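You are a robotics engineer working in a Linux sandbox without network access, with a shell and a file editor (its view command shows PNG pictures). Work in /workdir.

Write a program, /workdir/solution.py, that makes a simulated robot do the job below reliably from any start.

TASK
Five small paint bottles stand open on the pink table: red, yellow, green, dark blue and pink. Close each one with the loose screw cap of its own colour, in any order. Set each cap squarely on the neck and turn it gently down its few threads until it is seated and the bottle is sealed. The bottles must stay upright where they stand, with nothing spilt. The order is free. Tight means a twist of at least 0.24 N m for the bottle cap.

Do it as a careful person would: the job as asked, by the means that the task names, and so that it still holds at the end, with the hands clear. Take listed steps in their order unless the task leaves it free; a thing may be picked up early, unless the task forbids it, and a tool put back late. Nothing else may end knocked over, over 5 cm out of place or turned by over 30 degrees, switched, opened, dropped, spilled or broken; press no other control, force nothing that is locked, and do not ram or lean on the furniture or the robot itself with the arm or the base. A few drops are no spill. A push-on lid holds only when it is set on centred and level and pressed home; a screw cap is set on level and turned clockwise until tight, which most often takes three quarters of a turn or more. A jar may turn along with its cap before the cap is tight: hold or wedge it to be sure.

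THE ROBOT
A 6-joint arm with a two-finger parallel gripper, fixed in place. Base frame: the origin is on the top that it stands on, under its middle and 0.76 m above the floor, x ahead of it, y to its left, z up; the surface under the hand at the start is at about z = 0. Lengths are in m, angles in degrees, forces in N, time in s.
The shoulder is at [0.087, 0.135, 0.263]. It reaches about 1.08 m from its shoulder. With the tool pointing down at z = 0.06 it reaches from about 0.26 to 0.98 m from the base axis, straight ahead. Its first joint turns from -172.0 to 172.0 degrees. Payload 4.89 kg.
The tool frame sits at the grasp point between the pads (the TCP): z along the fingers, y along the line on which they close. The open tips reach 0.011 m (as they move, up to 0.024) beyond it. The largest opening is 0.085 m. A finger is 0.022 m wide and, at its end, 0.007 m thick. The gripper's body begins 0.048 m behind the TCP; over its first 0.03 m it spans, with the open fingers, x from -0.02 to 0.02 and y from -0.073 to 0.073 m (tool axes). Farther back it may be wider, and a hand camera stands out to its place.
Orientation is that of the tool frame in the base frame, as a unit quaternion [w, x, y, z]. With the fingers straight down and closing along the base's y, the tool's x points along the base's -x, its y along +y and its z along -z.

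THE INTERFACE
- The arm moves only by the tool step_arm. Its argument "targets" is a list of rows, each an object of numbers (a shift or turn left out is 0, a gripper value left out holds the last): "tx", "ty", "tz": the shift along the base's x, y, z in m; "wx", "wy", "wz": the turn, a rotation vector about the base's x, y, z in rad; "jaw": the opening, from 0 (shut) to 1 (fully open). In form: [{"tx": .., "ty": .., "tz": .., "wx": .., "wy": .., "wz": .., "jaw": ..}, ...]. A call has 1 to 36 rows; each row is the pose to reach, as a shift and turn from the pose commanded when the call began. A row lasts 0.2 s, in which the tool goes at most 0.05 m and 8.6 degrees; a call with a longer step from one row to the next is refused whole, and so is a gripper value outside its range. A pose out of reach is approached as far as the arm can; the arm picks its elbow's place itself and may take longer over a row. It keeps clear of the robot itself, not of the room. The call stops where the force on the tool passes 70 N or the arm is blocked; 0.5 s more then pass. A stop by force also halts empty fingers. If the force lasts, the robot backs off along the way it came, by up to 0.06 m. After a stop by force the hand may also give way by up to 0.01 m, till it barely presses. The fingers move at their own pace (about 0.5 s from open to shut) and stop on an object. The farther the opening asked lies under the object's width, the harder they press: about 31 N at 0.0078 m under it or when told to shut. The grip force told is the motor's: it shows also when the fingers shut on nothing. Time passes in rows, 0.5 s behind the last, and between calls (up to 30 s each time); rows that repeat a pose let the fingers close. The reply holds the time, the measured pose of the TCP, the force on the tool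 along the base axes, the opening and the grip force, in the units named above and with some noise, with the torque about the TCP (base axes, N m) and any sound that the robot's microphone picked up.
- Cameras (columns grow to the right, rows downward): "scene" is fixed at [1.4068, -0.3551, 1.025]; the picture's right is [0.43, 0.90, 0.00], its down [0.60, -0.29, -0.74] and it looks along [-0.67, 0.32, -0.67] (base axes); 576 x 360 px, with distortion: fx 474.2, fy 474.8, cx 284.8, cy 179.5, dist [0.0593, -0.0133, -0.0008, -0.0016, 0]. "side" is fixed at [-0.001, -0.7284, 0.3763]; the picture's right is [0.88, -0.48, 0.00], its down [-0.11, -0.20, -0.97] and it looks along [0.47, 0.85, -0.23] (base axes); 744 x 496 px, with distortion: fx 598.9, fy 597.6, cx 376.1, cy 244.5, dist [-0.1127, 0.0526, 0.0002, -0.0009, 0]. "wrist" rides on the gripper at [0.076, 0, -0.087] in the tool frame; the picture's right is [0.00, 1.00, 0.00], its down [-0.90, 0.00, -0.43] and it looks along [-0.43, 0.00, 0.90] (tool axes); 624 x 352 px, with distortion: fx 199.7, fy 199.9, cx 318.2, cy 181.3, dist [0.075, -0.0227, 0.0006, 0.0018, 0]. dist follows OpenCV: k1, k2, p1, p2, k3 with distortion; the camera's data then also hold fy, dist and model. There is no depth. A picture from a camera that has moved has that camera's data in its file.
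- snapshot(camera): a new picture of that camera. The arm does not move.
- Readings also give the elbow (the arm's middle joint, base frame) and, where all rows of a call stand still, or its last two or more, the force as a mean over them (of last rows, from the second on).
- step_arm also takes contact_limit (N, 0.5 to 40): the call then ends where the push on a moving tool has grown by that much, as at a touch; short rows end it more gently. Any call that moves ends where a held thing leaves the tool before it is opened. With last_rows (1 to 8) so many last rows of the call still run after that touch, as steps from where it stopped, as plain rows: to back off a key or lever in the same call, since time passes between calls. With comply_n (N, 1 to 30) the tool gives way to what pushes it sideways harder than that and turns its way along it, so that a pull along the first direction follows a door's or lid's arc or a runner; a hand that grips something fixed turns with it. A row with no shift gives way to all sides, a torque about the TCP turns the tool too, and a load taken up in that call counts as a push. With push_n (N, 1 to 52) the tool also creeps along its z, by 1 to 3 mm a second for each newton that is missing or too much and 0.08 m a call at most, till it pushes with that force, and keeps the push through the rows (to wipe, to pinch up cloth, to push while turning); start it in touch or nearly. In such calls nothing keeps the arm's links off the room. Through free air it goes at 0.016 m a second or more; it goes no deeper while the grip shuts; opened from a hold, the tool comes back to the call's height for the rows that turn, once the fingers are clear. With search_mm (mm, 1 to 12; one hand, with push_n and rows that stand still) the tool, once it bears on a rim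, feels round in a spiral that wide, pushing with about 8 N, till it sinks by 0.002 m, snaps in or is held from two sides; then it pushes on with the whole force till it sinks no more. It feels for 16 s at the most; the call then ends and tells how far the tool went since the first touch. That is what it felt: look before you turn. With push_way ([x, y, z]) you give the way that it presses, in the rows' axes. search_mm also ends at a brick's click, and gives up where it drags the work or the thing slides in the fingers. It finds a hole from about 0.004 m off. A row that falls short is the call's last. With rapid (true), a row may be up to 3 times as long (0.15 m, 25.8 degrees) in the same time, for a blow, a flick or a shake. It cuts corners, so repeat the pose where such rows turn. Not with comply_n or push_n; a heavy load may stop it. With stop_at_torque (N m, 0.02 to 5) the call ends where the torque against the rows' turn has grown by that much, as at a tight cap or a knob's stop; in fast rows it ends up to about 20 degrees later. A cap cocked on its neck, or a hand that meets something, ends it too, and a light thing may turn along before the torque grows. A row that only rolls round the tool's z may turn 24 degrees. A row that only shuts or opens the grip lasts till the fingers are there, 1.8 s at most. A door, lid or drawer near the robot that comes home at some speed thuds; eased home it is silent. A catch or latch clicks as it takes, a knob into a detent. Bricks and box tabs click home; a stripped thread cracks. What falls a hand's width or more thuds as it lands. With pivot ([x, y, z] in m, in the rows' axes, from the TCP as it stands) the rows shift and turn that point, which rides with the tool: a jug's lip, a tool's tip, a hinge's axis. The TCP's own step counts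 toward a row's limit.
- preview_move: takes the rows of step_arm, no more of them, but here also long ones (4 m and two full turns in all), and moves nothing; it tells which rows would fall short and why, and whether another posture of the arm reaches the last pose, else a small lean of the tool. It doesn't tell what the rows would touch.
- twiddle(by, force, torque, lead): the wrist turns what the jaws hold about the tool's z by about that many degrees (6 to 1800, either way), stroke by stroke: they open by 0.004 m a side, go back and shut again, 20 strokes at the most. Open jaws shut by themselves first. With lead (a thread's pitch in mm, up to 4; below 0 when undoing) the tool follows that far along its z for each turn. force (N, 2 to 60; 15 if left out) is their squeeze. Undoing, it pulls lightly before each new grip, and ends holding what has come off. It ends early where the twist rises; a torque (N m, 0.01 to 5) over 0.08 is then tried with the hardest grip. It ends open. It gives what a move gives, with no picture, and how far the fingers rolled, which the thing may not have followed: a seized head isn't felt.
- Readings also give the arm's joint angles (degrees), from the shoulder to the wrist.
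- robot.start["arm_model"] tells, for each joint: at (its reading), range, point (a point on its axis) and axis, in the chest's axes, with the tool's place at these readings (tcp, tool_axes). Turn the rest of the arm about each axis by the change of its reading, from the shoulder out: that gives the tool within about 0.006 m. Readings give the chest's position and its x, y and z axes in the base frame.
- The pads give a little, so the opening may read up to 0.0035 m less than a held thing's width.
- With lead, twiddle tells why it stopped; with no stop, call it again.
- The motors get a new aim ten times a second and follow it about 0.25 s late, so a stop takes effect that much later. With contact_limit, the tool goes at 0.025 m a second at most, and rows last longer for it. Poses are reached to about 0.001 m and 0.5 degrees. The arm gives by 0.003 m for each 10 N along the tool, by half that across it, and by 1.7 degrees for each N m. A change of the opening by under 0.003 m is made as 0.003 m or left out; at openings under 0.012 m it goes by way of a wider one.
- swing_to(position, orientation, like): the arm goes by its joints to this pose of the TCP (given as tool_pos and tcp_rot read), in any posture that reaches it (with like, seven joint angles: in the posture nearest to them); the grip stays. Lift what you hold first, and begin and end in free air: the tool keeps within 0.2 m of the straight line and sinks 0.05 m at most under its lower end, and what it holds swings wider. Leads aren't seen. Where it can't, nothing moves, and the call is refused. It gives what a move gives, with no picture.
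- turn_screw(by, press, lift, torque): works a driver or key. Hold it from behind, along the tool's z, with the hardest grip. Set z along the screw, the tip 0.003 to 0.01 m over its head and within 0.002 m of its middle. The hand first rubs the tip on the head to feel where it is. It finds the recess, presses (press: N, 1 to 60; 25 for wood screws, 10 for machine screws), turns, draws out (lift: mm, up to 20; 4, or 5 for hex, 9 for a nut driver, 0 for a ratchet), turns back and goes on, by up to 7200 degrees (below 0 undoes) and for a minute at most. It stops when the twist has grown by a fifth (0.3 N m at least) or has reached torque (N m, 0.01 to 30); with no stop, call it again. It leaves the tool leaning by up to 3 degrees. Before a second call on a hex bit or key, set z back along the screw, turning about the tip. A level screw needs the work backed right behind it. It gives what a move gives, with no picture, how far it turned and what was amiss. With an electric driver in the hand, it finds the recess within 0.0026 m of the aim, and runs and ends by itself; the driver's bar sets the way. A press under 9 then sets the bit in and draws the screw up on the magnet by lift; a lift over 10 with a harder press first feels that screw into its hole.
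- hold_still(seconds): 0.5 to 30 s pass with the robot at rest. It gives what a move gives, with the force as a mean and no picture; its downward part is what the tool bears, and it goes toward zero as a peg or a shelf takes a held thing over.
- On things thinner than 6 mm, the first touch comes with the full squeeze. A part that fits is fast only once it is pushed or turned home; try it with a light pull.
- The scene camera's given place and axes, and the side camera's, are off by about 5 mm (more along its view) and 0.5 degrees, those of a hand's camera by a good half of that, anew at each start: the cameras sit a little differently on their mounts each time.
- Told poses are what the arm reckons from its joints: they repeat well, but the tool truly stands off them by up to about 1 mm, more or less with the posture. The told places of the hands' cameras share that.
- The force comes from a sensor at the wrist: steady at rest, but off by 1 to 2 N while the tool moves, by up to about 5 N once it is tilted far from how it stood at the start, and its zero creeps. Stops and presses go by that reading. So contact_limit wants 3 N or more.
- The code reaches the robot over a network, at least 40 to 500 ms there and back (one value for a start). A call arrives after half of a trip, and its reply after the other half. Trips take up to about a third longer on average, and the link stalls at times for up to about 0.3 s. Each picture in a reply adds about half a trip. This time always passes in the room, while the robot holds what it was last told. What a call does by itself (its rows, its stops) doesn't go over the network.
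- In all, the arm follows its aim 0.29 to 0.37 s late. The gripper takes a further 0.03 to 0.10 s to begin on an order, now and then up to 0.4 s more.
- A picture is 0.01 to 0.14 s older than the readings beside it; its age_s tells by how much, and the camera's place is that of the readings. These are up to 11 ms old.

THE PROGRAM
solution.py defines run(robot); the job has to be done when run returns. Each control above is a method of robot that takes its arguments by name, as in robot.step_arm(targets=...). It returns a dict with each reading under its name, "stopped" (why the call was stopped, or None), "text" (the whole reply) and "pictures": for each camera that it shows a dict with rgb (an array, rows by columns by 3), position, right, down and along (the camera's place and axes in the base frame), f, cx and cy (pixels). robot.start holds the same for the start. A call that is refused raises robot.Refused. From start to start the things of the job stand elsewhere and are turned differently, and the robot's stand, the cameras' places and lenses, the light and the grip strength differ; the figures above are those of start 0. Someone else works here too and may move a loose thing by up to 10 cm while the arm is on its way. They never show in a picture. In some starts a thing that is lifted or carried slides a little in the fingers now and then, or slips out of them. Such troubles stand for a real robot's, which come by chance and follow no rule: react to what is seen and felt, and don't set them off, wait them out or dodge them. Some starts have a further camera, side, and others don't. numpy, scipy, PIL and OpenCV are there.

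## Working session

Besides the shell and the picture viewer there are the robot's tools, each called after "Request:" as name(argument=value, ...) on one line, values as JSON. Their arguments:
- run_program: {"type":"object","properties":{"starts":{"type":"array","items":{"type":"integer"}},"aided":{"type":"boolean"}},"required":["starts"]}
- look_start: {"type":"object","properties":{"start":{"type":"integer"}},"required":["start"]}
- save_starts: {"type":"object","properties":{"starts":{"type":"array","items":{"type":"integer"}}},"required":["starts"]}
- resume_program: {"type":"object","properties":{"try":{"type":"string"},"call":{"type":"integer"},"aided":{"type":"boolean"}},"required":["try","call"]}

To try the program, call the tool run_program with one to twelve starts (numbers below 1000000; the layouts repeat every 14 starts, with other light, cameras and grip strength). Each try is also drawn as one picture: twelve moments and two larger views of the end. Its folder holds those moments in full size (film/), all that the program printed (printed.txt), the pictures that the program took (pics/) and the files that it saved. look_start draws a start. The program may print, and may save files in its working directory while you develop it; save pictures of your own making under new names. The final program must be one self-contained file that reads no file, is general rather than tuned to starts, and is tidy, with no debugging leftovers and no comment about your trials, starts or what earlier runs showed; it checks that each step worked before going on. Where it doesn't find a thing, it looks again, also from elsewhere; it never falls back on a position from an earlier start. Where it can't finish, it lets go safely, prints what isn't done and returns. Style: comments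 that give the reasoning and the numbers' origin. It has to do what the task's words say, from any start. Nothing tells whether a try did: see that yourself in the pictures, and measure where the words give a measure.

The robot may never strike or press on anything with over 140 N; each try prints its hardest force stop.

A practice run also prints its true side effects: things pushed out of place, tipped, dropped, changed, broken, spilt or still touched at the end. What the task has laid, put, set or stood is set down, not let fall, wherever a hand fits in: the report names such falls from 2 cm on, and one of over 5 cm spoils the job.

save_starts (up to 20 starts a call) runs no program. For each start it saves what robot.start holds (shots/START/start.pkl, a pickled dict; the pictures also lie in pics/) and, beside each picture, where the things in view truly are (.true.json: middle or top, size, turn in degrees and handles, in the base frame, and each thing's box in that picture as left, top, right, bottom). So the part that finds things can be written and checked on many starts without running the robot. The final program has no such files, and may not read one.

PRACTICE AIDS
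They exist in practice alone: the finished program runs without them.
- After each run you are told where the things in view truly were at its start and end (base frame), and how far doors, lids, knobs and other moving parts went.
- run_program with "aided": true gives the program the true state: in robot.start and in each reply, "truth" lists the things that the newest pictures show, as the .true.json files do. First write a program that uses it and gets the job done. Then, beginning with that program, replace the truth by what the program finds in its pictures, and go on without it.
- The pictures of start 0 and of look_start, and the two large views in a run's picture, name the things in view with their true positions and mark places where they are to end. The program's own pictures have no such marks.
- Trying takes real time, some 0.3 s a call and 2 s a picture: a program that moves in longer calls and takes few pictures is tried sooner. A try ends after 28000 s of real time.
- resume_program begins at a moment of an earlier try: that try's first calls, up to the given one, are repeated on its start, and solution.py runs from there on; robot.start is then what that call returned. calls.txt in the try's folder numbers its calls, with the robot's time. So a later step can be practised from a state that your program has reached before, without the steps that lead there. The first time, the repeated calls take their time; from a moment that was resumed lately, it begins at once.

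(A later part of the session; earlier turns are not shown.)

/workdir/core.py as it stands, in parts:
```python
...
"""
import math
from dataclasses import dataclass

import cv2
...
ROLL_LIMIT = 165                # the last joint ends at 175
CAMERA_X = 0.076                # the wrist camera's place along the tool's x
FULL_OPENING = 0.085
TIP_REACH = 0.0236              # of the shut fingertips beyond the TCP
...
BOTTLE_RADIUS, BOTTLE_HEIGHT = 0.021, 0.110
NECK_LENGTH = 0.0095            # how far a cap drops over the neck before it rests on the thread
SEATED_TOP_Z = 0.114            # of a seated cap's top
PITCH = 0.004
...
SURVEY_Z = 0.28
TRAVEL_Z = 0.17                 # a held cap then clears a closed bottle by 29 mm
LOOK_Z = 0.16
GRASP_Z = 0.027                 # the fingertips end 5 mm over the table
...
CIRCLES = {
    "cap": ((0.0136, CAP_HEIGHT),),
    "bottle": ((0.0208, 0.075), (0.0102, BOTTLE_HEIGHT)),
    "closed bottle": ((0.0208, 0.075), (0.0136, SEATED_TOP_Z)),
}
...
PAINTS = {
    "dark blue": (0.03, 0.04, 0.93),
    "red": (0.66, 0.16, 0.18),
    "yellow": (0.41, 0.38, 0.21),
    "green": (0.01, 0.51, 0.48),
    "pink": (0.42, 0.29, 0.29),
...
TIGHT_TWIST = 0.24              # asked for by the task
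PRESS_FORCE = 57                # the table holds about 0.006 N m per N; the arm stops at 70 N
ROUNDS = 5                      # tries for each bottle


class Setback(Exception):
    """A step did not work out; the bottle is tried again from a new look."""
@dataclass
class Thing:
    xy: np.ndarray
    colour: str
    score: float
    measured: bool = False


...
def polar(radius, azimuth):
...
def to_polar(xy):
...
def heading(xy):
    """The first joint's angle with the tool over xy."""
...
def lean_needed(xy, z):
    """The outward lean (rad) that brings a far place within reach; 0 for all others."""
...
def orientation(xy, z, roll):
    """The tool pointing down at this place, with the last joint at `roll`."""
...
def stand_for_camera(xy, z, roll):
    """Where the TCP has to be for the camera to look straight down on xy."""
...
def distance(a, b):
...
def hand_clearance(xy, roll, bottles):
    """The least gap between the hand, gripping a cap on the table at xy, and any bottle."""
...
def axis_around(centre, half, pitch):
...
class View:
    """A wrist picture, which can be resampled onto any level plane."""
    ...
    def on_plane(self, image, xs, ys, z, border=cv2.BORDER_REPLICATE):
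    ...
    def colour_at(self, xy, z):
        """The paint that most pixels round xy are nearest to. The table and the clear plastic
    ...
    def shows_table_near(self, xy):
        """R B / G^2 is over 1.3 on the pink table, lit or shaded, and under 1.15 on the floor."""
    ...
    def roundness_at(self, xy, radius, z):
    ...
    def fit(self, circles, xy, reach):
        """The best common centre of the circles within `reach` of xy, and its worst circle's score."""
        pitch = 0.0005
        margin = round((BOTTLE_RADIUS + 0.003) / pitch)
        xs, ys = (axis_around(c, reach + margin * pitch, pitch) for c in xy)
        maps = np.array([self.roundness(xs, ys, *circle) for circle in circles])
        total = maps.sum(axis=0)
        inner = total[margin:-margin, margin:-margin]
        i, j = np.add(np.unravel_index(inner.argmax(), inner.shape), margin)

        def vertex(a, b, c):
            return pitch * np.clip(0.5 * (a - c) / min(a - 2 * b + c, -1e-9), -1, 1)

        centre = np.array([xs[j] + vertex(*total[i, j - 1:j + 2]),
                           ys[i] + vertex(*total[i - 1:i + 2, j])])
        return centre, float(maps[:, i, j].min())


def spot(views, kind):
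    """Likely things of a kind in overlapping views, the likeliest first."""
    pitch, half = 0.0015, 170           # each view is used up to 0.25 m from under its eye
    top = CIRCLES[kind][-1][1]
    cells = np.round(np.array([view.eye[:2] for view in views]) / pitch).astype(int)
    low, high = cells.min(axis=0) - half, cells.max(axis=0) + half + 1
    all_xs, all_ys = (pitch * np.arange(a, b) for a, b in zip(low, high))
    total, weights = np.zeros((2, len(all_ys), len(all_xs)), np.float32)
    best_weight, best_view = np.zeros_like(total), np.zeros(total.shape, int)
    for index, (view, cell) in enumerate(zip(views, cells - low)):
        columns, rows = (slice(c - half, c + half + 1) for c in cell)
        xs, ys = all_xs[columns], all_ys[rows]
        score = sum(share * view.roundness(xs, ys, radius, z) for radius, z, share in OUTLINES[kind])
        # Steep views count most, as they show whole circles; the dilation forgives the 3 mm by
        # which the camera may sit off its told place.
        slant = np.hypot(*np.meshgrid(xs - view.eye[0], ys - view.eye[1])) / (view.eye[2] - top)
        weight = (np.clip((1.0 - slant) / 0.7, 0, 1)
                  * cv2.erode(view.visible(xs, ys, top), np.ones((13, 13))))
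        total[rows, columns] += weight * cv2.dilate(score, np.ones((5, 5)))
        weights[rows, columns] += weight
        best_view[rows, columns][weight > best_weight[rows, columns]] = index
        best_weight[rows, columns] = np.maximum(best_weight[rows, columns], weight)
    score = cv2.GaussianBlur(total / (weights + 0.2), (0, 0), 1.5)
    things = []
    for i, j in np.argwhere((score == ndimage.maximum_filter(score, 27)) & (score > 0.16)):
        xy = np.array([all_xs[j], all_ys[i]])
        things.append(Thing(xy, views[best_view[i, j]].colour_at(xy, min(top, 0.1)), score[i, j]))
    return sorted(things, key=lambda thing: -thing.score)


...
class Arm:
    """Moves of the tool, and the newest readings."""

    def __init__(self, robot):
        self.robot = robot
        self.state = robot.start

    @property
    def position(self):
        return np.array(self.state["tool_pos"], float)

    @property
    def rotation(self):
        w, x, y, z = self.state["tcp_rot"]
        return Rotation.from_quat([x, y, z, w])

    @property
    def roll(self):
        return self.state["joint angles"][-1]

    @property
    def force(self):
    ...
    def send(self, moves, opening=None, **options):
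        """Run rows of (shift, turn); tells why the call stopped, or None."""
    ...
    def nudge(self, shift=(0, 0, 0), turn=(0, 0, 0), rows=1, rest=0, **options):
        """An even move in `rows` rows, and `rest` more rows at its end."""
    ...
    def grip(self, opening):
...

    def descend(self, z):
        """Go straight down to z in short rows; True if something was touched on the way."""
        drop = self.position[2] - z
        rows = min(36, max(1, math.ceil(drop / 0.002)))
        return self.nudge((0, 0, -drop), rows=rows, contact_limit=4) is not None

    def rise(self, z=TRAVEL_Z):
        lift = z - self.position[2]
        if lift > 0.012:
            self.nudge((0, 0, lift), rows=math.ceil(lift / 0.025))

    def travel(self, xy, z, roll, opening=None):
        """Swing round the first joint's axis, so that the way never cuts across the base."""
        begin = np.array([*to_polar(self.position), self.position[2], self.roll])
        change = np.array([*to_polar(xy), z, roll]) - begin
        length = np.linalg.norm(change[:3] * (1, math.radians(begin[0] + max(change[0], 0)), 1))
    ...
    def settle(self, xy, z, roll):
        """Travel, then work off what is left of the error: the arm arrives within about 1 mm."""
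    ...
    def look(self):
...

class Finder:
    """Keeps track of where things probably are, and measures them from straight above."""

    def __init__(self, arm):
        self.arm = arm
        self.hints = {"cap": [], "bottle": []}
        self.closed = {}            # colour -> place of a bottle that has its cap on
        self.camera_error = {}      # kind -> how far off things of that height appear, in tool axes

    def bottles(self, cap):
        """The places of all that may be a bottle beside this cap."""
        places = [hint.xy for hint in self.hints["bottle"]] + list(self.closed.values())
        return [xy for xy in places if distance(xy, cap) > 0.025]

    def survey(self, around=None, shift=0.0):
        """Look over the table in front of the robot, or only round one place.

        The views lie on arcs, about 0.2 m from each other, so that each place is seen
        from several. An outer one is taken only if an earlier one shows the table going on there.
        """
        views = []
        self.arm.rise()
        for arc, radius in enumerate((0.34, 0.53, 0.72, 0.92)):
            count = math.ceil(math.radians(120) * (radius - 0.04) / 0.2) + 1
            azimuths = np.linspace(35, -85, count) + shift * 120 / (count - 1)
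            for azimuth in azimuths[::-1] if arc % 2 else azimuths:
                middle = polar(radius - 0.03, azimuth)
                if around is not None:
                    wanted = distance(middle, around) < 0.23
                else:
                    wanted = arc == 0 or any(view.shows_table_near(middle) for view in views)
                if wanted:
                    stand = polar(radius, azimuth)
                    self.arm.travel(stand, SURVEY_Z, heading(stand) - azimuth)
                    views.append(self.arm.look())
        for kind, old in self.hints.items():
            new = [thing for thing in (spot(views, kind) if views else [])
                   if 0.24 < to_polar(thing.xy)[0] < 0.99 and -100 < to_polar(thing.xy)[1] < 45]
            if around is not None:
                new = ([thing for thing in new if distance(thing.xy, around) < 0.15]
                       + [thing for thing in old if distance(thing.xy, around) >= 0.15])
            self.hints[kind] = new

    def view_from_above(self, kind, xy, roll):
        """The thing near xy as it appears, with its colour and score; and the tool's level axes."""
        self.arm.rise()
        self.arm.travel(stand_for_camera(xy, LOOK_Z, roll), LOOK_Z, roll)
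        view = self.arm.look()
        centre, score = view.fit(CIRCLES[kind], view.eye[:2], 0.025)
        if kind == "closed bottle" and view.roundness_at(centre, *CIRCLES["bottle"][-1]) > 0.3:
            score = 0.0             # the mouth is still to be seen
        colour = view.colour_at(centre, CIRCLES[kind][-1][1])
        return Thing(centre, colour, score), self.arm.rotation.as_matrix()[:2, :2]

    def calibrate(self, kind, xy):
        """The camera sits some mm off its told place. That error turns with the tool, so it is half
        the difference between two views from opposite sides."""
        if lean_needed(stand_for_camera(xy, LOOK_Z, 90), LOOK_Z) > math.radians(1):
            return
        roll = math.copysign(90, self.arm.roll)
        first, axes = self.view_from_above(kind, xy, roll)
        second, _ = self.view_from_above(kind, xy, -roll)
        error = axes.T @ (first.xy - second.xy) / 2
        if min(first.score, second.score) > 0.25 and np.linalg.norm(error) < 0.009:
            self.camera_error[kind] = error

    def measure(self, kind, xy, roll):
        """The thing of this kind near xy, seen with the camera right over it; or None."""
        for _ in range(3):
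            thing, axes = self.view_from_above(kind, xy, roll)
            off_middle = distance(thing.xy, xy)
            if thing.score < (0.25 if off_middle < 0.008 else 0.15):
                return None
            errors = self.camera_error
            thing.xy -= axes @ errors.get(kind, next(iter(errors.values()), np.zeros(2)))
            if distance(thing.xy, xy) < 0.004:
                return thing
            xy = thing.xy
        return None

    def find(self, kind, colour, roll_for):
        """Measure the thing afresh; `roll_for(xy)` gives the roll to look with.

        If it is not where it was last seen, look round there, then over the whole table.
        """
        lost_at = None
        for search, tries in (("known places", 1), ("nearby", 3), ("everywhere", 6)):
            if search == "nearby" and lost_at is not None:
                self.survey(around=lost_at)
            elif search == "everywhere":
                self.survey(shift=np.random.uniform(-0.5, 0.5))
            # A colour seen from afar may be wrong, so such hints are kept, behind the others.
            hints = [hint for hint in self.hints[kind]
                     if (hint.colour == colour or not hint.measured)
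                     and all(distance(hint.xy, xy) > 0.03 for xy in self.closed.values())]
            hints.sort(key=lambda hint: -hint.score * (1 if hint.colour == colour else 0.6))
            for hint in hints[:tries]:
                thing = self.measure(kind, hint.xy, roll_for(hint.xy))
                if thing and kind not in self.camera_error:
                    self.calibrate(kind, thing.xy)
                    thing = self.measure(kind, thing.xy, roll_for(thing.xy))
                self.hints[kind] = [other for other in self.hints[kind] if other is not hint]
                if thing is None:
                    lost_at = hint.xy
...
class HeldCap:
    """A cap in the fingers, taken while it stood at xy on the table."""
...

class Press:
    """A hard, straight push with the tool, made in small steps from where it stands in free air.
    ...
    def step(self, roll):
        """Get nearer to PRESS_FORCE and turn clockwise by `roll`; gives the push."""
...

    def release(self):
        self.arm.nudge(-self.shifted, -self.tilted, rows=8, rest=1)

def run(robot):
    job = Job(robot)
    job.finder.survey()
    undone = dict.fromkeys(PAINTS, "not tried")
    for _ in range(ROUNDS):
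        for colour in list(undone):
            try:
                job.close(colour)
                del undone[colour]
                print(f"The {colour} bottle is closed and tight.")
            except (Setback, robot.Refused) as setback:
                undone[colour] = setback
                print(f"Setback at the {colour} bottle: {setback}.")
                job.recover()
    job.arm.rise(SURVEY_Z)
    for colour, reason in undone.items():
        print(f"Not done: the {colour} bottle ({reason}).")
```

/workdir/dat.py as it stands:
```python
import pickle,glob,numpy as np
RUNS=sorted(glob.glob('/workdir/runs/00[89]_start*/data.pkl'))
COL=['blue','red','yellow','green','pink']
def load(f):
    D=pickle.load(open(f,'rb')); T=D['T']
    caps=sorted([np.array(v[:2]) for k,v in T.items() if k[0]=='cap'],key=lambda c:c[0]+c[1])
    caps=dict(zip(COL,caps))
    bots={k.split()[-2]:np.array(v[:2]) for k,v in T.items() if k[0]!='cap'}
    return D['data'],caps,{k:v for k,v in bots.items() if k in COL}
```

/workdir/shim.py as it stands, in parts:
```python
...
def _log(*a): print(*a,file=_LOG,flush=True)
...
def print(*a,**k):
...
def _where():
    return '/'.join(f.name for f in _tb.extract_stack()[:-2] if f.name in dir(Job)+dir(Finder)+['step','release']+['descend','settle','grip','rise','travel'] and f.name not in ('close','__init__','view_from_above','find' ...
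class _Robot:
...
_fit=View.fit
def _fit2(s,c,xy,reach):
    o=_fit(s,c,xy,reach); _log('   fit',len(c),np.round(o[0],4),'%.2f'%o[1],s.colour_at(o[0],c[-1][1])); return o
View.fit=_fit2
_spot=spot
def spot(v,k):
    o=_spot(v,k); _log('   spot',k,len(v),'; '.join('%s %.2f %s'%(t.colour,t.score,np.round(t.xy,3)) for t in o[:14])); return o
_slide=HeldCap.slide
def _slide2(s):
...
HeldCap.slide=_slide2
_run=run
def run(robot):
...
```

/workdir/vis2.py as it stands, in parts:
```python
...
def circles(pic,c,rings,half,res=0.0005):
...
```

```bash
cd /workdir && cat > /tmp/s5.py <<'E'
import sys; sys.path.insert(0,'/workdir')
import dat,numpy as np,pickle
from core import *
D,c,b=dat.load(dat.RUNS[0]); print(len(dat.RUNS),type(D),len(D)); 
d=D[0] if isinstance(D,list) else next(iter(D.items())); print({k:(type(v),getattr(v,'shape',None)) if not isinstance(v,(str,float,int)) else v for k,v in d.items()} if isinstance(d,dict) else [type(x) if not isinstance(x,(str,tuple)) else x for x in d])
print([ (x.get('kind'),x.get('name'),x.get('tag')) if isinstance(x,dict) else x[:2] for x in D][:40])
E
python3 /tmp/s5.py | cut -c1-1500
```

```text
14 <class 'list'> 33
{'tag': (<class 'tuple'>, None), 'pic': (<class 'dict'>, None), 'p': (<class 'numpy.ndarray'>, (3,)), 'q': (<class 'list'>, None), 'roll': -21.6, 'truth': (<class 'list'>, None)}
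[(None, None, ('survey', 0.36, 35)), (None, None, ('survey', 0.36, 0)), (None, None, ('survey', 0.36, -35)), (None, None, ('survey', 0.36, -70)), (None, None, ('survey', 0.56, -75)), (None, None, ('survey', 0.56, -50)), (None, None, ('survey', 0.56, -25)), (None, None, ('survey', 0.56, 0)), (None, None, ('survey', 0.56, 25)), (None, None, ('survey', 0.78, 22)), (None, None, ('survey', 0.78, 4)), (None, None, ('survey', 0.78, -14)), (None, None, ('survey', 0.78, -32)), (None, None, ('top', 'bottle of pink watercolour', -165, array([0.933, 0.18 ]))), (None, None, ('top', 'bottle of pink watercolour', 165, array([0.933, 0.18 ]))), (None, None, ('top', ('cap', 0.8, 0.05), 80, array([0.799, 0.049]))), (None, None, ('top', ('cap', 0.8, 0.05), -100, array([0.799, 0.049]))), (None, None, ('top', 'bottle of green watercolour', -100, array([0.479, 0.008]))), (None, None, ('top', 'bottle of green watercolour', 80, array([0.479, 0.008]))), (None, None, ('top', ('cap', 0.69, -0.06), 80, array([ 0.693, -0.057]))), (None, None, ('top', ('cap', 0.69, -0.06), -100, array([ 0.693, -0.057]))), (None, None, ('top', 'bottle of yellow watercolour', -100, array([ 0.492, -0.089]))), (None, None, ('top', 'bottle of yellow watercolour', 80, array([ 0.492, -0.089]))), (None, None, ('top', ('cap', 0.59, -0.16), 80, array([ 0.587, -0.163]))), (None, None, ('top', ('cap', 0.59, -0.16), -100, array([ 0.587, -0.163]))), (None, None, ('top', ('cap', 0.48, -0.27), -100, array([ 0.481, -0.269]))), (None, None,
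```

```bash
cd /workdir && cat > /tmp/s5.py <<'E'
import sys; sys.path.insert(0,'/workdir')
import dat,numpy as np,pickle,collections
from core import *
np.set_printoptions(precision=2,suppress=True,linewidth=200)
R=collections.defaultdict(list)
for f in dat.RUNS:
    D,c,b=dat.load(f)
    for d in D:
        if d['tag'][0]!='top': continue
        kind='cap' if d['tag'][1][0]=='cap' else 'bottle'; xy=d['tag'][3]
        col=[k for k,v in (c if kind=='cap' else b).items() if distance(v,xy)<0.01]
        if not col: continue
        V=View(d['pic']); ce,sc=V.fit(CIRCLES[kind],xy,0.01); z=CIRCLES[kind][-1][1]
        xs,ys=(axis_around(q,0.006,0.001) for q in ce)
        px=np.median(V.on_plane(V.rgb,xs,ys,z).reshape(-1,3),axis=0)
        xs,ys=(axis_around(q,0.05,0.005) for q in ce)
        tb=np.median(V.on_plane(V.rgb,xs,ys,0).reshape(-1,3),axis=0)
        cl=V.fit(CIRCLES['closed bottle'],xy,0.01)[1] if kind=='bottle' else 0
        R[kind,col[0]].append([*px/px.sum(),*tb/tb.sum(),px.sum(),sc,cl,V.colour_at(ce,z).split()[-1]==col[0]])
for k,v in sorted(R.items()):
    v=np.array(v); print(k,len(v)); print('   min',v.min(0)); print('   max',v.max(0))
E
python3 /tmp/s5.py | cut -c1-200
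```

```text
('bottle', 'blue') 28
   min [ 0.01  0.    0.95  0.33  0.26  0.35 93.58  0.4   0.29  1.  ]
   max [  0.04   0.01   0.99   0.36   0.3    0.4  159.47   0.71   0.67   1.  ]
('bottle', 'green') 28
   min [  0.     0.5    0.48   0.33   0.21   0.32 114.38   0.48   0.45   1.  ]
   max [  0.01   0.52   0.49   0.47   0.34   0.37 208.67   0.76   0.73   1.  ]
('bottle', 'pink') 28
   min [  0.38   0.26   0.27   0.35   0.24   0.31 183.43   0.36   0.35   1.  ]
   max [  0.47   0.3    0.33   0.42   0.29   0.36 369.12   0.8    0.58   1.  ]
('bottle', 'red') 28
   min [  0.64   0.1    0.14   0.34   0.26   0.33 140.38   0.34   0.36   1.  ]
   max [  0.77   0.18   0.19   0.4    0.3    0.37 263.94   0.73   0.69   1.  ]
('bottle', 'yellow') 28
   min [  0.38   0.37   0.13   0.33   0.29   0.32 215.36   0.4    0.38   1.  ]
   max [  0.48   0.4    0.23   0.38   0.32   0.37 386.59   0.74   0.65   1.  ]
('cap', 'blue') 28
   min [  0.02   0.04   0.85   0.35   0.28   0.34 148.45   0.8    0.     1.  ]
   max [  0.07   0.08   0.94   0.38   0.29   0.37 216.7    0.88   0.     1.  ]
('cap', 'green') 28
   min [  0.01   0.5    0.46   0.35   0.29   0.31 189.15   0.76   0.     1.  ]
   max [  0.03   0.53   0.49   0.4    0.31   0.36 269.25   0.84   0.     1.  ]
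('cap', 'pink') 28
   min [  0.4    0.29   0.26   0.37   0.27   0.32 350.27   0.58   0.     1.  ]
   max [  0.45   0.3    0.3    0.4    0.29   0.34 548.71   0.71   0.     1.  ]
('cap', 'red') 28
   min [  0.58   0.12   0.06   0.35   0.28   0.34 145.47   0.65   0.     1.  ]
   max [  0.82   0.21   0.22   0.38   0.29   0.36 377.3    0.78   0.     1.  ]
('cap', 'yellow') 28
   min [  0.37   0.37   0.14   0.36   0.29   0.29 247.07   0.66   0.     1.  ]
   max [  0.5    0.38   0.25   0.4    0.31   0.35 524.25   0.82   0.     1.  ]
```

```bash
cd /workdir && cat > /tmp/s6.py <<'E'
import sys; sys.path.insert(0,'/workdir')
import dat,numpy as np,pickle,collections,glob
from core import *
np.set_printoptions(precision=2,suppress=True,linewidth=200)
R=collections.defaultdict(list)
def add(key,V,xy):
    c1,s1=V.fit(CIRCLES['bottle'],xy,0.02); c2,s2=V.fit(CIRCLES['closed bottle'],xy,0.02)
    R[key].append([s1,s2,V.roundness_at(c2,0.0102,0.110),V.roundness_at(c2,0.0136,0.114),V.roundness_at(c1,0.0102,0.110),V.roundness_at(c1,0.0208,0.075),1e3*distance(c1,c2)])
for f in glob.glob('runs/015_*/pics.pkl'):
    for p in pickle.load(open(f,'rb')):
        if p['where']=='find_closed/measure':
            V=View(p['pic']); add(('closed',V.colour_at(V.eye[:2],0.114)),V,V.eye[:2])
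for f in dat.RUNS:
    D,c,b=dat.load(f)
    for d in D:
        if d['tag'][0]=='top' and d['tag'][1][0]!='cap' and d['tag'][1].split()[-2] in b: add(('open',d['tag'][1].split()[-2]),View(d['pic']),d['tag'][3])
for k,v in sorted(R.items()):
    v=np.array(v); print(k,len(v),'\n   min',v.min(0),'max',v.max(0))
E
python3 /tmp/s6.py | cut -c1-200
```

```text
('closed', 'dark blue') 9 
   min [0.25 0.52 0.   0.86 0.25 0.41 2.47] max [0.4  0.77 0.12 0.9  0.42 0.63 4.63]
('closed', 'green') 8 
   min [0.26 0.61 0.01 0.86 0.26 0.47 1.6 ] max [0.4  0.79 0.07 0.88 0.39 0.69 3.69]
('closed', 'pink') 4 
   min [0.22 0.48 0.02 0.58 0.22 0.31 2.24] max [0.28 0.54 0.06 0.64 0.29 0.41 5.16]
('closed', 'red') 6 
   min [0.3  0.48 0.   0.77 0.29 0.38 3.63] max [0.32 0.67 0.03 0.84 0.32 0.49 4.53]
('closed', 'yellow') 8 
   min [0.13 0.5  0.02 0.68 0.13 0.37 1.64] max [0.31 0.7  0.06 0.75 0.32 0.69 4.24]
('open', 'blue') 28 
   min [0.4  0.2  0.14 0.63 0.61 0.4  0.4 ] max [0.71 0.67 0.8  0.76 0.81 0.71 8.87]
('open', 'green') 28 
   min [0.48 0.45 0.56 0.63 0.66 0.48 0.05] max [0.76 0.73 0.78 0.77 0.8  0.9  3.06]
('open', 'pink') 28 
   min [0.36 0.35 0.49 0.37 0.64 0.36 0.45] max [0.8  0.58 0.78 0.56 0.81 0.81 2.37]
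('open', 'red') 28 
   min [0.34 0.36 0.64 0.54 0.69 0.35 0.31] max [0.73 0.69 0.77 0.69 0.8  0.74 3.06]
('open', 'yellow') 28 
   min [0.4  0.38 0.58 0.5  0.7  0.4  0.06] max [0.74 0.65 0.79 0.67 0.79 0.74 1.87]
```

```bash
cd /workdir && cp core.py core_015.py && cat > /tmp/ed.py <<'E'
s=open('/workdir/core.py').read()
def rep(a,b,cnt=1):
    global s
    assert s.count(a)==cnt,(s.count(a),a); s=s.replace(a,b)
def between(a,b,new):
    global s
    i=s.index(a); j=s.index(b,i) if b else len(s); s=s[:i]+new+s[j:]

rep("import math\nfrom dataclasses","import math\nfrom contextlib import suppress\nfrom dataclasses")
rep("CAMERA_X = 0.076 ","FIRST_ROLL = -160               # a rising roll turns clockwise, so work begins at the low end\nCAMERA_X = 0.076 ")
rep("ROUNDS = 5                      # tries for each bottle\n","ROUNDS = 6                      # tries for each bottle\nSURVEYS = 8                     # looks over the whole table\n")
rep('''class Thing:
    xy: np.ndarray
    colour: str
    score: float
    measured: bool = False
''','''class Thing:
    kind: str
    colour: str
    xy: np.ndarray
    score: float
''')
rep('''        return centre, float(maps[:, i, j].min())
''','''        return centre, float(maps[:, i, j].min())

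    def thing_below(self, kind):
        """What best passes for a cap, or for a bottle, within 25 mm from under the camera."""
        centre, score = self.fit(CIRCLES[kind], self.eye[:2], 0.025)
        if kind == "bottle":
            # The mouth's circle is as clear as the wider one on an open bottle; on a closed one
            # it is at most half as clear.
            top, top_score = self.fit(CIRCLES["closed bottle"], self.eye[:2], 0.025)
            if (self.roundness_at(centre, *CIRCLES["bottle"][-1])
                    < 0.65 * self.roundness_at(top, *CIRCLES["closed bottle"][-1])):
                kind, centre, score = "closed bottle", top, top_score
        return Thing(kind, self.colour_at(centre, CIRCLES[kind][-1][1]), centre, score)
''')
rep('''        things.append(Thing(xy, views[best_view[i, j]].colour_at(xy, min(top, 0.1)), score[i, j]))
    return sorted(things, key=lambda thing: -thing.score)
''','''        colour = views[best_view[i, j]].colour_at(xy, min(top, 0.1))
        things.append(Thing(kind, colour, xy, score[i, j]))
    return things
''')
rep('"""Likely things of a kind in overlapping views, the likeliest first."""','"""What may be things of this kind, from overlapping views."""')
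rep('''    @property
    def roll(self):''','''    @property
    def level_axes(self):
        """Turns a shift along the tool's x and y into one along the base's."""
        return self.rotation.as_matrix()[:2, :2]

    @property
    def roll(self):''')
between("    def descend(self, z):","    def rise(",'''    def descend(self, z):
        """Go straight down to z in short rows; True if something stops the tool on the way.

        The force reading jitters on the move, so a touch counts when it comes twice at one height.
        """
        touched_at = math.inf
        while (drop := self.position[2] - z) > 0.0005:
            if not self.nudge((0, 0, -drop), rows=min(36, math.ceil(drop / 0.002)), contact_limit=4):
                break
            if touched_at - self.position[2] < 0.001:
                return True
            touched_at = self.position[2]
        return False

''')
between("class Finder:","class Press:",'''class Finder:
    """Keeps track of where things probably are, and measures them from straight above."""

    def __init__(self, arm):
        self.arm = arm
        self.hints = {"cap": [], "bottle": []}      # what the surveys took for such things
        self.known = {"cap": {}, "bottle": {}}      # by colour: what was checked from close by
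        self.capped = set()                         # colours whose cap was brought to its bottle
        self.camera_error = {}                      # by kind: how far off it appears, in tool axes
        self.surveys = 0

    def find(self, kind, colour, roll=FIRST_ROLL):
        """The thing, measured afresh; or None.

        If it is not where it was last seen, look round there, and then over the whole table.
        """
        known = self.known[kind]
        if colour in known:
            thing = self.measure(kind, known[colour].xy, roll)
            if thing and thing.colour == colour:
                known[colour] = thing
            else:
                self.survey(around=known.pop(colour).xy)
        self.check_hints(kind, colour)
        if colour not in known and self.surveys < SURVEYS:
            self.survey()
            self.check_hints(kind, colour)
        return known.get(colour)

    def bottles_near(self, xy):
        """The bottles' places, with a new look at each that could have got into the hand's way:
        the hand spans 0.1 m from xy, and a thing may be moved by as much again."""
        known = self.known["bottle"]
        for colour in PAINTS:
            if colour not in known or distance(known[colour].xy, xy) < 0.2:
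                self.find("bottle", colour)
        return [bottle.xy for bottle in known.values()]

    def survey(self, around=None):
        """Look over the table in front of the robot, or only round one place.

        The views lie on arcs, about 0.2 m from each other, so that each place is seen from
        several. An outer one is taken only if an earlier one shows the table going on there.
        """
        shift = 0.4 * self.surveys % 1      # of a step: each survey sees the things anew
        if around is None:
            self.surveys += 1
        views = []
        self.arm.rise()
        for arc, radius in enumerate((0.34, 0.53, 0.72, 0.92)):
            steps = math.ceil(math.radians(120) * (radius - 0.04) / 0.2)
            azimuths = 35 - 120 * (np.arange(steps + 1) + shift) / steps
            for azimuth in azimuths[::-1] if arc % 2 else azimuths:
                middle = polar(radius - 0.03, azimuth)
                if around is not None:
                    wanted = distance(middle, around) < 0.23
                else:
                    wanted = arc == 0 or any(view.shows_table_near(middle) for view in views)
                if wanted:
                    stand = polar(radius, azimuth)
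                    self.arm.travel(stand, SURVEY_Z, heading(stand) - azimuth)
                    views.append(self.arm.look())
        for kind, old in self.hints.items():
            # Keep to what the arm reaches, and to the sector that the views cover well.
            new = [thing for thing in (spot(views, kind) if views else [])
                   if 0.2 < to_polar(thing.xy)[0] < 0.99 and -105 < to_polar(thing.xy)[1] < 38]
            if around is not None:
                new = ([thing for thing in new if distance(thing.xy, around) < 0.15]
                       + [thing for thing in old if distance(thing.xy, around) >= 0.15])
            self.hints[kind] = new

    def check_hints(self, kind, colour):
        """Look at the hints from close by, the likeliest first, until this thing is known."""
        hints = self.hints[kind]
        # A colour seen from afar may be wrong, so it only sets the order.
        hints.sort(key=lambda hint: hint.score * (1 if hint.colour == colour else 0.6))
        while hints and colour not in self.known[kind]:
            hint = hints.pop()
            if any(distance(hint.xy, thing.xy) < 0.025
                   for things in self.known.values() for thing in things.values()):
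                continue
            thing = self.measure(kind, hint.xy, FIRST_ROLL)
            if thing is None or thing.kind == "closed bottle" and thing.colour not in self.capped:
                continue
            if self.has_right_height(kind, thing):
                self.known[kind].setdefault(thing.colour, thing)
                if kind not in self.camera_error:
                    self.calibrate(kind, thing.xy)

    def look_down(self, xy, roll):
        self.arm.rise()
        self.arm.travel(stand_for_camera(xy, LOOK_Z, roll), LOOK_Z, roll)
        return self.arm.look()

    def error(self, kind):
        """How far off things of this kind appear as the tool now stands."""
        any_kind = next(iter(self.camera_error.values()), np.zeros(2))
        return self.arm.level_axes @ self.camera_error.get(kind, any_kind)

    def measure(self, kind, xy, roll):
        """The thing of this kind near xy, seen with the camera right over it; or None."""
        for _ in range(3):
            thing = self.look_down(xy, roll).thing_below(kind)
            # Seen from right above, real things score 0.35 or more; from aside, less.
            if thing.score < (0.25 if distance(thing.xy, xy) < 0.008 else 0.15):
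                return None
            thing.xy -= self.error(kind)
            if distance(thing.xy, xy) < 0.004:
                return thing
            xy = thing.xy
        return None

    def has_right_height(self, kind, thing):
        """From straight above, a cup can show a bottle's circles. From 40 mm aside, the top circle
        stays in its place only if it truly is at the height that it was taken for."""
        view = self.look_down(thing.xy + self.arm.level_axes @ (0.04, 0), FIRST_ROLL)
        expected = thing.xy + self.error(kind)
        centre, score = view.fit(CIRCLES[thing.kind][-1:], expected, 0.008)
        return score > 0.3 and distance(centre, expected) < 0.0035

    def calibrate(self, kind, xy):
        """The camera sits some mm off its told place. That error turns with the tool, so it is half
        the difference between two views from opposite sides."""
        if lean_needed(stand_for_camera(xy, LOOK_Z, 90), LOOK_Z) > math.radians(1):
            return
        first, second = (self.look_down(xy, roll).thing_below(kind) for roll in (-90, 90))
        error = self.arm.level_axes.T @ (second.xy - first.xy) / 2
        if min(first.score, second.score) > 0.25 and np.linalg.norm(error) < 0.009:
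            self.camera_error[kind] = error


# --------------------------------------------------------------------------------------- job

@dataclass
class Grasp:
    """A cap in the fingers."""
    cap: Thing
    roll: float         # with which it was taken from the table
    foot: np.ndarray    # the middle of its lower edge, in the tool frame


class Job:
    OPENING = 0.05      # 11 mm of room on each side of a cap
    MOST_SLIDE = 0.008  # of a cap up the fingers; with more, their tips would meet the shoulder
    RUN_DOWN = 228      # the thread runs free for 240 degrees

    def __init__(self, robot):
        self.arm = Arm(robot)
        self.finder = Finder(self.arm)
        self.grasp = None

    def close(self, colour):
        self.free_hand()
        bottle = self.find("bottle", colour)
        if bottle.kind != "closed bottle":
            self.pick_cap(colour)
            self.set_on(self.find("bottle", colour))
            try:
                self.run_down()
            finally:
                self.let_go()   # once turned, the cap would lift the bottle
            bottle = self.find("bottle", colour)
        self.tighten(bottle)
        if self.find("bottle", colour).kind != "closed bottle":
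            raise Setback("the bottle is not seen standing with its cap on")

    def find(self, kind, colour, roll=FIRST_ROLL):
        thing = self.finder.find(kind, colour, roll)
        if thing is None:
            raise Setback(f"the {kind} was not found")
        return thing

    def pick_cap(self, colour):
        arm = self.arm
        xy = self.find("cap", colour).xy
        bottles = self.finder.bottles_near(xy)
        # The roll that keeps the hand farthest from the bottles; of equal ones, the lowest.
        roll = max(range(FIRST_ROLL, ROLL_LIMIT, 5),
                   key=lambda angle: round(hand_clearance(xy, angle, bottles), 3))
        cap = self.find("cap", colour, roll)
        if distance(cap.xy, xy) > 0.012:
            raise Setback("the cap was moved")
        if hand_clearance(cap.xy, roll, bottles) < 0.003:
            raise Setback("there is no room for the hand at the cap")
        arm.travel(cap.xy, LOOK_Z, roll, self.OPENING)
        if arm.descend(GRASP_Z + 0.02):
            raise Setback("something is in the way to the cap")
        arm.settle(cap.xy, GRASP_Z + 0.02, roll)
        if arm.descend(GRASP_Z):
            raise Setback("the fingers came down on something")
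        arm.grip(0.0)
        if not arm.holds_cap:
            arm.grip(self.OPENING)
            raise Setback("the cap was missed")
        # The fingers have centred the cap along the tool's y.
        foot = arm.rotation.inv().apply(np.array([*cap.xy, 0]) - arm.position) * (1, 0, 1)
        self.grasp = Grasp(self.finder.known["cap"].pop(colour), roll, foot)
        arm.rise()
        self.check_grasp()

    def check_grasp(self):
        if not self.arm.holds_cap:
            raise Setback("the cap slipped out")

    def touch_with_cap(self, lowest):
        """Lower the cap until it bears; gives the TCP's height."""
        touched = self.arm.descend(lowest)
        self.check_grasp()
        if not touched:
            raise Setback("no bottle was felt under the cap")
        return self.arm.position[2]

    def set_on(self, bottle):
        """Lower the cap over the neck, down to the start of the thread.

        The cap clears the neck by only 0.7 mm, about the arm's own scatter, and feeling round on
        the rim would tip so light a bottle. So the cap is lifted again whenever it meets the rim,
        and is tried at the likeliest place that the touches so far have not ruled out.
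        """
        arm, foot = self.arm, self.grasp.foot
        self.finder.capped.add(bottle.colour)
        unslid = BOTTLE_HEIGHT + foot[2]        # the TCP's height with the cap on the rim
        upright = orientation(bottle.xy, unslid + 0.008, FIRST_ROLL)
        centred = bottle.xy - upright.apply(foot)[:2]
        # The cap may have slid along the fingers, so the rim's height is first felt 5 mm off centre.
        aim = centred - upright.apply([0.005, 0, 0])[:2]
        arm.travel(aim, LOOK_Z, FIRST_ROLL)
        arm.settle(aim, unslid + 0.008, FIRST_ROLL)
        rim = self.touch_with_cap(unslid - 0.02)
        places = centred + np.dstack(np.meshgrid(*[axis_around(0.0, 0.0036, 0.0002)] * 2))
        chance = np.exp(-0.5 * (np.linalg.norm(places - centred, axis=2) / 0.001) ** 2)
        drift = np.zeros(2)                     # how far the arm tends to land from its aim
        for _ in range(35):
            if unslid - rim > self.MOST_SLIDE:
                raise Setback("the cap has slid too far up the fingers")
            aim = places.reshape(-1, 2)[ndimage.gaussian_filter(chance, 2.5).argmax()]
            up, across = (0, 0, 0.004), (*(aim - drift - arm.position[:2]), 0.004)
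            arm.send([(shift, (0, 0, 0)) for shift in (up, up, across, across)])
            height = self.touch_with_cap(rim - NECK_LENGTH - 0.008)
            if height < rim - 2 / 3 * NECK_LENGTH:
                return
            rim, landed = height, arm.position[:2]
            drift += 0.5 * (landed - aim)
            chance *= 1 - 0.9 * np.exp(-(np.linalg.norm(places - landed, axis=2) / 0.0007) ** 4)
        raise Setback("the cap did not slip over the neck")

    def run_down(self):
        """Turn the cap down its free thread. A push of 15 N keeps the bottle from turning along."""
        arm = self.arm
        axis = arm.rotation.apply([0, 0, 1])
        arm.nudge(rest=7, push_n=15)
        height = arm.position[2]
        try:
            for part in (1, 2, 3):
                if arm.nudge(turn=axis * math.radians(self.RUN_DOWN / 3), rows=13, push_n=15):
                    raise Setback("the turn of the cap was cut short")
                lead = PITCH * self.RUN_DOWN / 360 * part / 3
                if not 0.6 * lead - 0.0007 < height - arm.position[2] < lead + 0.004:
                    raise Setback("the cap does not follow the thread")
        finally:
            arm.nudge(rest=6, push_n=1)

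    def let_go(self):
        self.arm.grip(self.OPENING)
        self.grasp = None
        self.arm.rise()

    def tighten(self, bottle):
        """Press on the cap's top with the shut fingertips, and turn until the cap is tight."""
        arm = self.arm
        if bottle.kind != "closed bottle":
            raise Setback("the cap is not seen on the bottle")
        seated = SEATED_TOP_Z + TIP_REACH
        tips = orientation(bottle.xy, seated + 0.008, FIRST_ROLL).apply([0, 0, TIP_REACH])
        xy = bottle.xy - tips[:2]
        arm.grip(0.0)
        arm.travel(xy, LOOK_Z, FIRST_ROLL)
        arm.settle(xy, seated + 0.008, FIRST_ROLL)
        press = Press(arm)
        # An open mouth is 4 mm lower than a seated cap's top, a cap at the thread's start 3 higher.
        if not arm.descend(seated - 0.006) or not -0.002 < arm.position[2] - seated < 0.0045:
            raise Setback("the cap is not felt on the thread")
        try:
            press.build_up()
            tight = press.turn_until_tight()
        finally:
            press.release()
        if not tight:
            raise Setback("the cap did not get tight")
        if arm.position[2] - seated > 0.002:
            raise Setback("the cap is stuck above its seat")

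    def free_hand(self):
        """Get back up to free air; a cap that is still in the fingers is set down where it lay."""
        arm = self.arm
        arm.rise()
        if self.grasp and arm.holds_cap:
            cap = self.grasp.cap
            arm.travel(cap.xy, TRAVEL_Z, self.grasp.roll)
            if arm.descend(GRASP_Z + 0.015):
                raise Setback("the place of a cap that is to be set down is taken")
            arm.descend(GRASP_Z - 0.012)
            self.finder.known["cap"][cap.colour] = cap
            self.let_go()
        self.grasp = None


''')
rep('''    def release(self):''','''    def build_up(self):
        for _ in range(16):
            if self.step(roll=0) > PRESS_FORCE - 2.5:
                break

    def turn_until_tight(self):
        """One twist reading scatters by about 0.04 N m, so two must be far over the mark, or five
        a little. The twist rises within 30 degrees; if it stalls, the bottle is turning along."""
        twists = [0.0] * 5
        while self.arm.roll < ROLL_LIMIT and sum(twist > 0.15 for twist in twists) < 16:
            self.step(roll=4)
            twists.append(self.twist)
            if min(twists[-2:]) > TIGHT_TWIST + 0.07 or np.mean(twists[-5:]) > TIGHT_TWIST + 0.02:
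                return True
        return False

    def release(self):''')
between("def run(robot):",None,'''def run(robot):
    job = Job(robot)
    undone = dict.fromkeys(PAINTS, "not tried")
    for _ in range(ROUNDS):
        for colour in list(undone):
            try:
                job.close(colour)
                del undone[colour]
                print(f"The {colour} bottle is closed and tight.")
            except (Setback, robot.Refused) as setback:
                undone[colour] = setback
                print(f"Setback at the {colour} bottle: {setback}.")
    with suppress(Setback, robot.Refused):
        job.free_hand()
        job.arm.rise(SURVEY_Z)
    for colour, reason in undone.items():
        print(f"Not done: the {colour} bottle ({reason}).")
''')
open('/workdir/core.py','w').write(s)

s=open('/workdir/shim.py').read()
between("_slide=HeldCap.slide","_run=run",'''_hrh=Finder.has_right_height
def _hrh2(s,k,t):
    o=_hrh(s,k,t); _log('   height',t.kind,t.colour,np.round(t.xy,4),'%.2f'%t.score,o); return o
Finder.has_right_height=_hrh2
_tb_=View.thing_below
def _tb2(s,k):
    t=_tb_(s,k); _log('   below',t.kind,t.colour,np.round(t.xy,4),'%.2f'%t.score); return t
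View.thing_below=_tb2
''')
rep("o=_fit(s,c,xy,reach); _log('   fit',len(c),np.round(o[0],4),'%.2f'%o[1],s.colour_at(o[0],c[-1][1])); return o","o=_fit(s,c,xy,reach)\n    if reach<0.01: _log('   aside %.1f %.2f'%(1e3*distance(o[0],xy),o[1]))\n    return o")
rep("o=_spot(v,k);","o=sorted(_spot(v,k),key=lambda t:-t.score);")
rep("('close','__init__','view_from_above','find')","('close','__init__','look_down','find','touch_with_cap','check_hints')")
open('/workdir/shim.py','w').write(s)
E
python3 /tmp/ed.py && cat core.py shim.py > solution.py && python3 -c "import solution" && python3 -m pyflakes core.py; awk 'length>100{print FILENAME": "FNR}' core.py
cat > summ.py <<'E'
import re,sys,glob,numpy as np
V=len(sys.argv)>2
for f in sorted(glob.glob('/workdir/runs/%s*/log.txt'%sys.argv[1])):
    print('==',f.split('/')[-2]); out=[]; pre=''; taps=[]; aside=''; A=[]; B=[]
    for l in open(f):
        m=re.match(r'(\d+) (\S*) t (\S+) d\[(.*?)\] (\[.*?\]).*roll (\S+) F (\[.*?\]) T (\[.*?\]) w (\S+) (\S+)(.*)',l)
        if m and taps and not m[2].startswith('set_on'): out.append('rim%.1f x%d %.1f'%(taps[0],(len(taps)+1)//2-1,taps[-1])); taps=[]
        if l.startswith('>>'):
            t=l[3:].strip(); t='OK' if 'and tight' in t else t
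            if V or t!='OK' or any(o[0] in '{T!' or o.startswith('SUR') and o is not out[0] for o in out): print('  ',' '.join(out),'=>',t)
            else: B.append(' '.join(o for o in out if o.startswith('rim')).split()[1] if any(o.startswith('rim') for o in out) else '-')
            out=[]
        elif l.startswith('   aside'): aside=l[9:].strip()
        elif l.startswith('   height'):
            if 'False' in l: out.append('no(%s; %s)'%(re.sub(' +',' ',l[10:-7]),aside))
            else: A.append([float(x) for x in aside.split()]+[float(l.split()[-2])])
        elif l.startswith('   spot cap'): out.append('SURVEY'+l.split()[2])
        elif l.startswith('   below') and float(l.split()[-1])<0.33: out.append('low'+l.split()[-1])
        elif m:
            w=m[2]; p=eval(m[5]); F=eval(m[7]); T=eval(m[8]); y=re.findall(r'bot \[.*?\] (-?\d+)/(\d+)',l)
            if w=='pick_cap/grip' and float(m[9])<0.04: out.append('#%s grip%.0fN'%(m[1],float(m[10])))
            if w=='set_on/descend': taps.append(1e3*p[2])
            if w=='run_down': out.append('r%.1f'%(1e3*p[2]))
            if w=='tighten/descend': top='#%s top%.1f'%(m[1],1e3*p[2])+('(%s)'%y[0][0] if y else '')
            if w=='tighten/step' and top: out.append(top); top=''
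            if w=='tighten/step' and float(m[6])>-158 and T[2]>0.1: out.append('%.0f'%(100*T[2]))
            if w=='tighten/step': pre='%.0fN'%F[2]
            if w=='tighten/release': out.append(pre+('(%s)'%y[0][0] if y else '')+' z%.1f'%(1e3*p[2]))
            if y and int(y[0][1])>2: out.append('TILT%s@%s'%(y[0][1],m[1]))
            if 'stopped' in m[11] or 'heard' in m[11]: out.append('{#%s %s %s}'%(m[1],w,re.sub(r'\| (bot|cap) .*?/\d+','',m[11]).strip()))
            last=m[1],m[3]
    if out: print(' '.join(out))
    A=np.array(A); print('   plain:',*B,'calls',*last,'| aside max %.1f min %.2f top min %.2f'%(A[:,0].max(),A[:,1].min(),A[:,2].min()) if len(A) else '')
E
```

```text
core.py: 220
core.py: 261
core.py: 345
core.py: 617
core.py: 728
python3.13: No module named pyflakes
```

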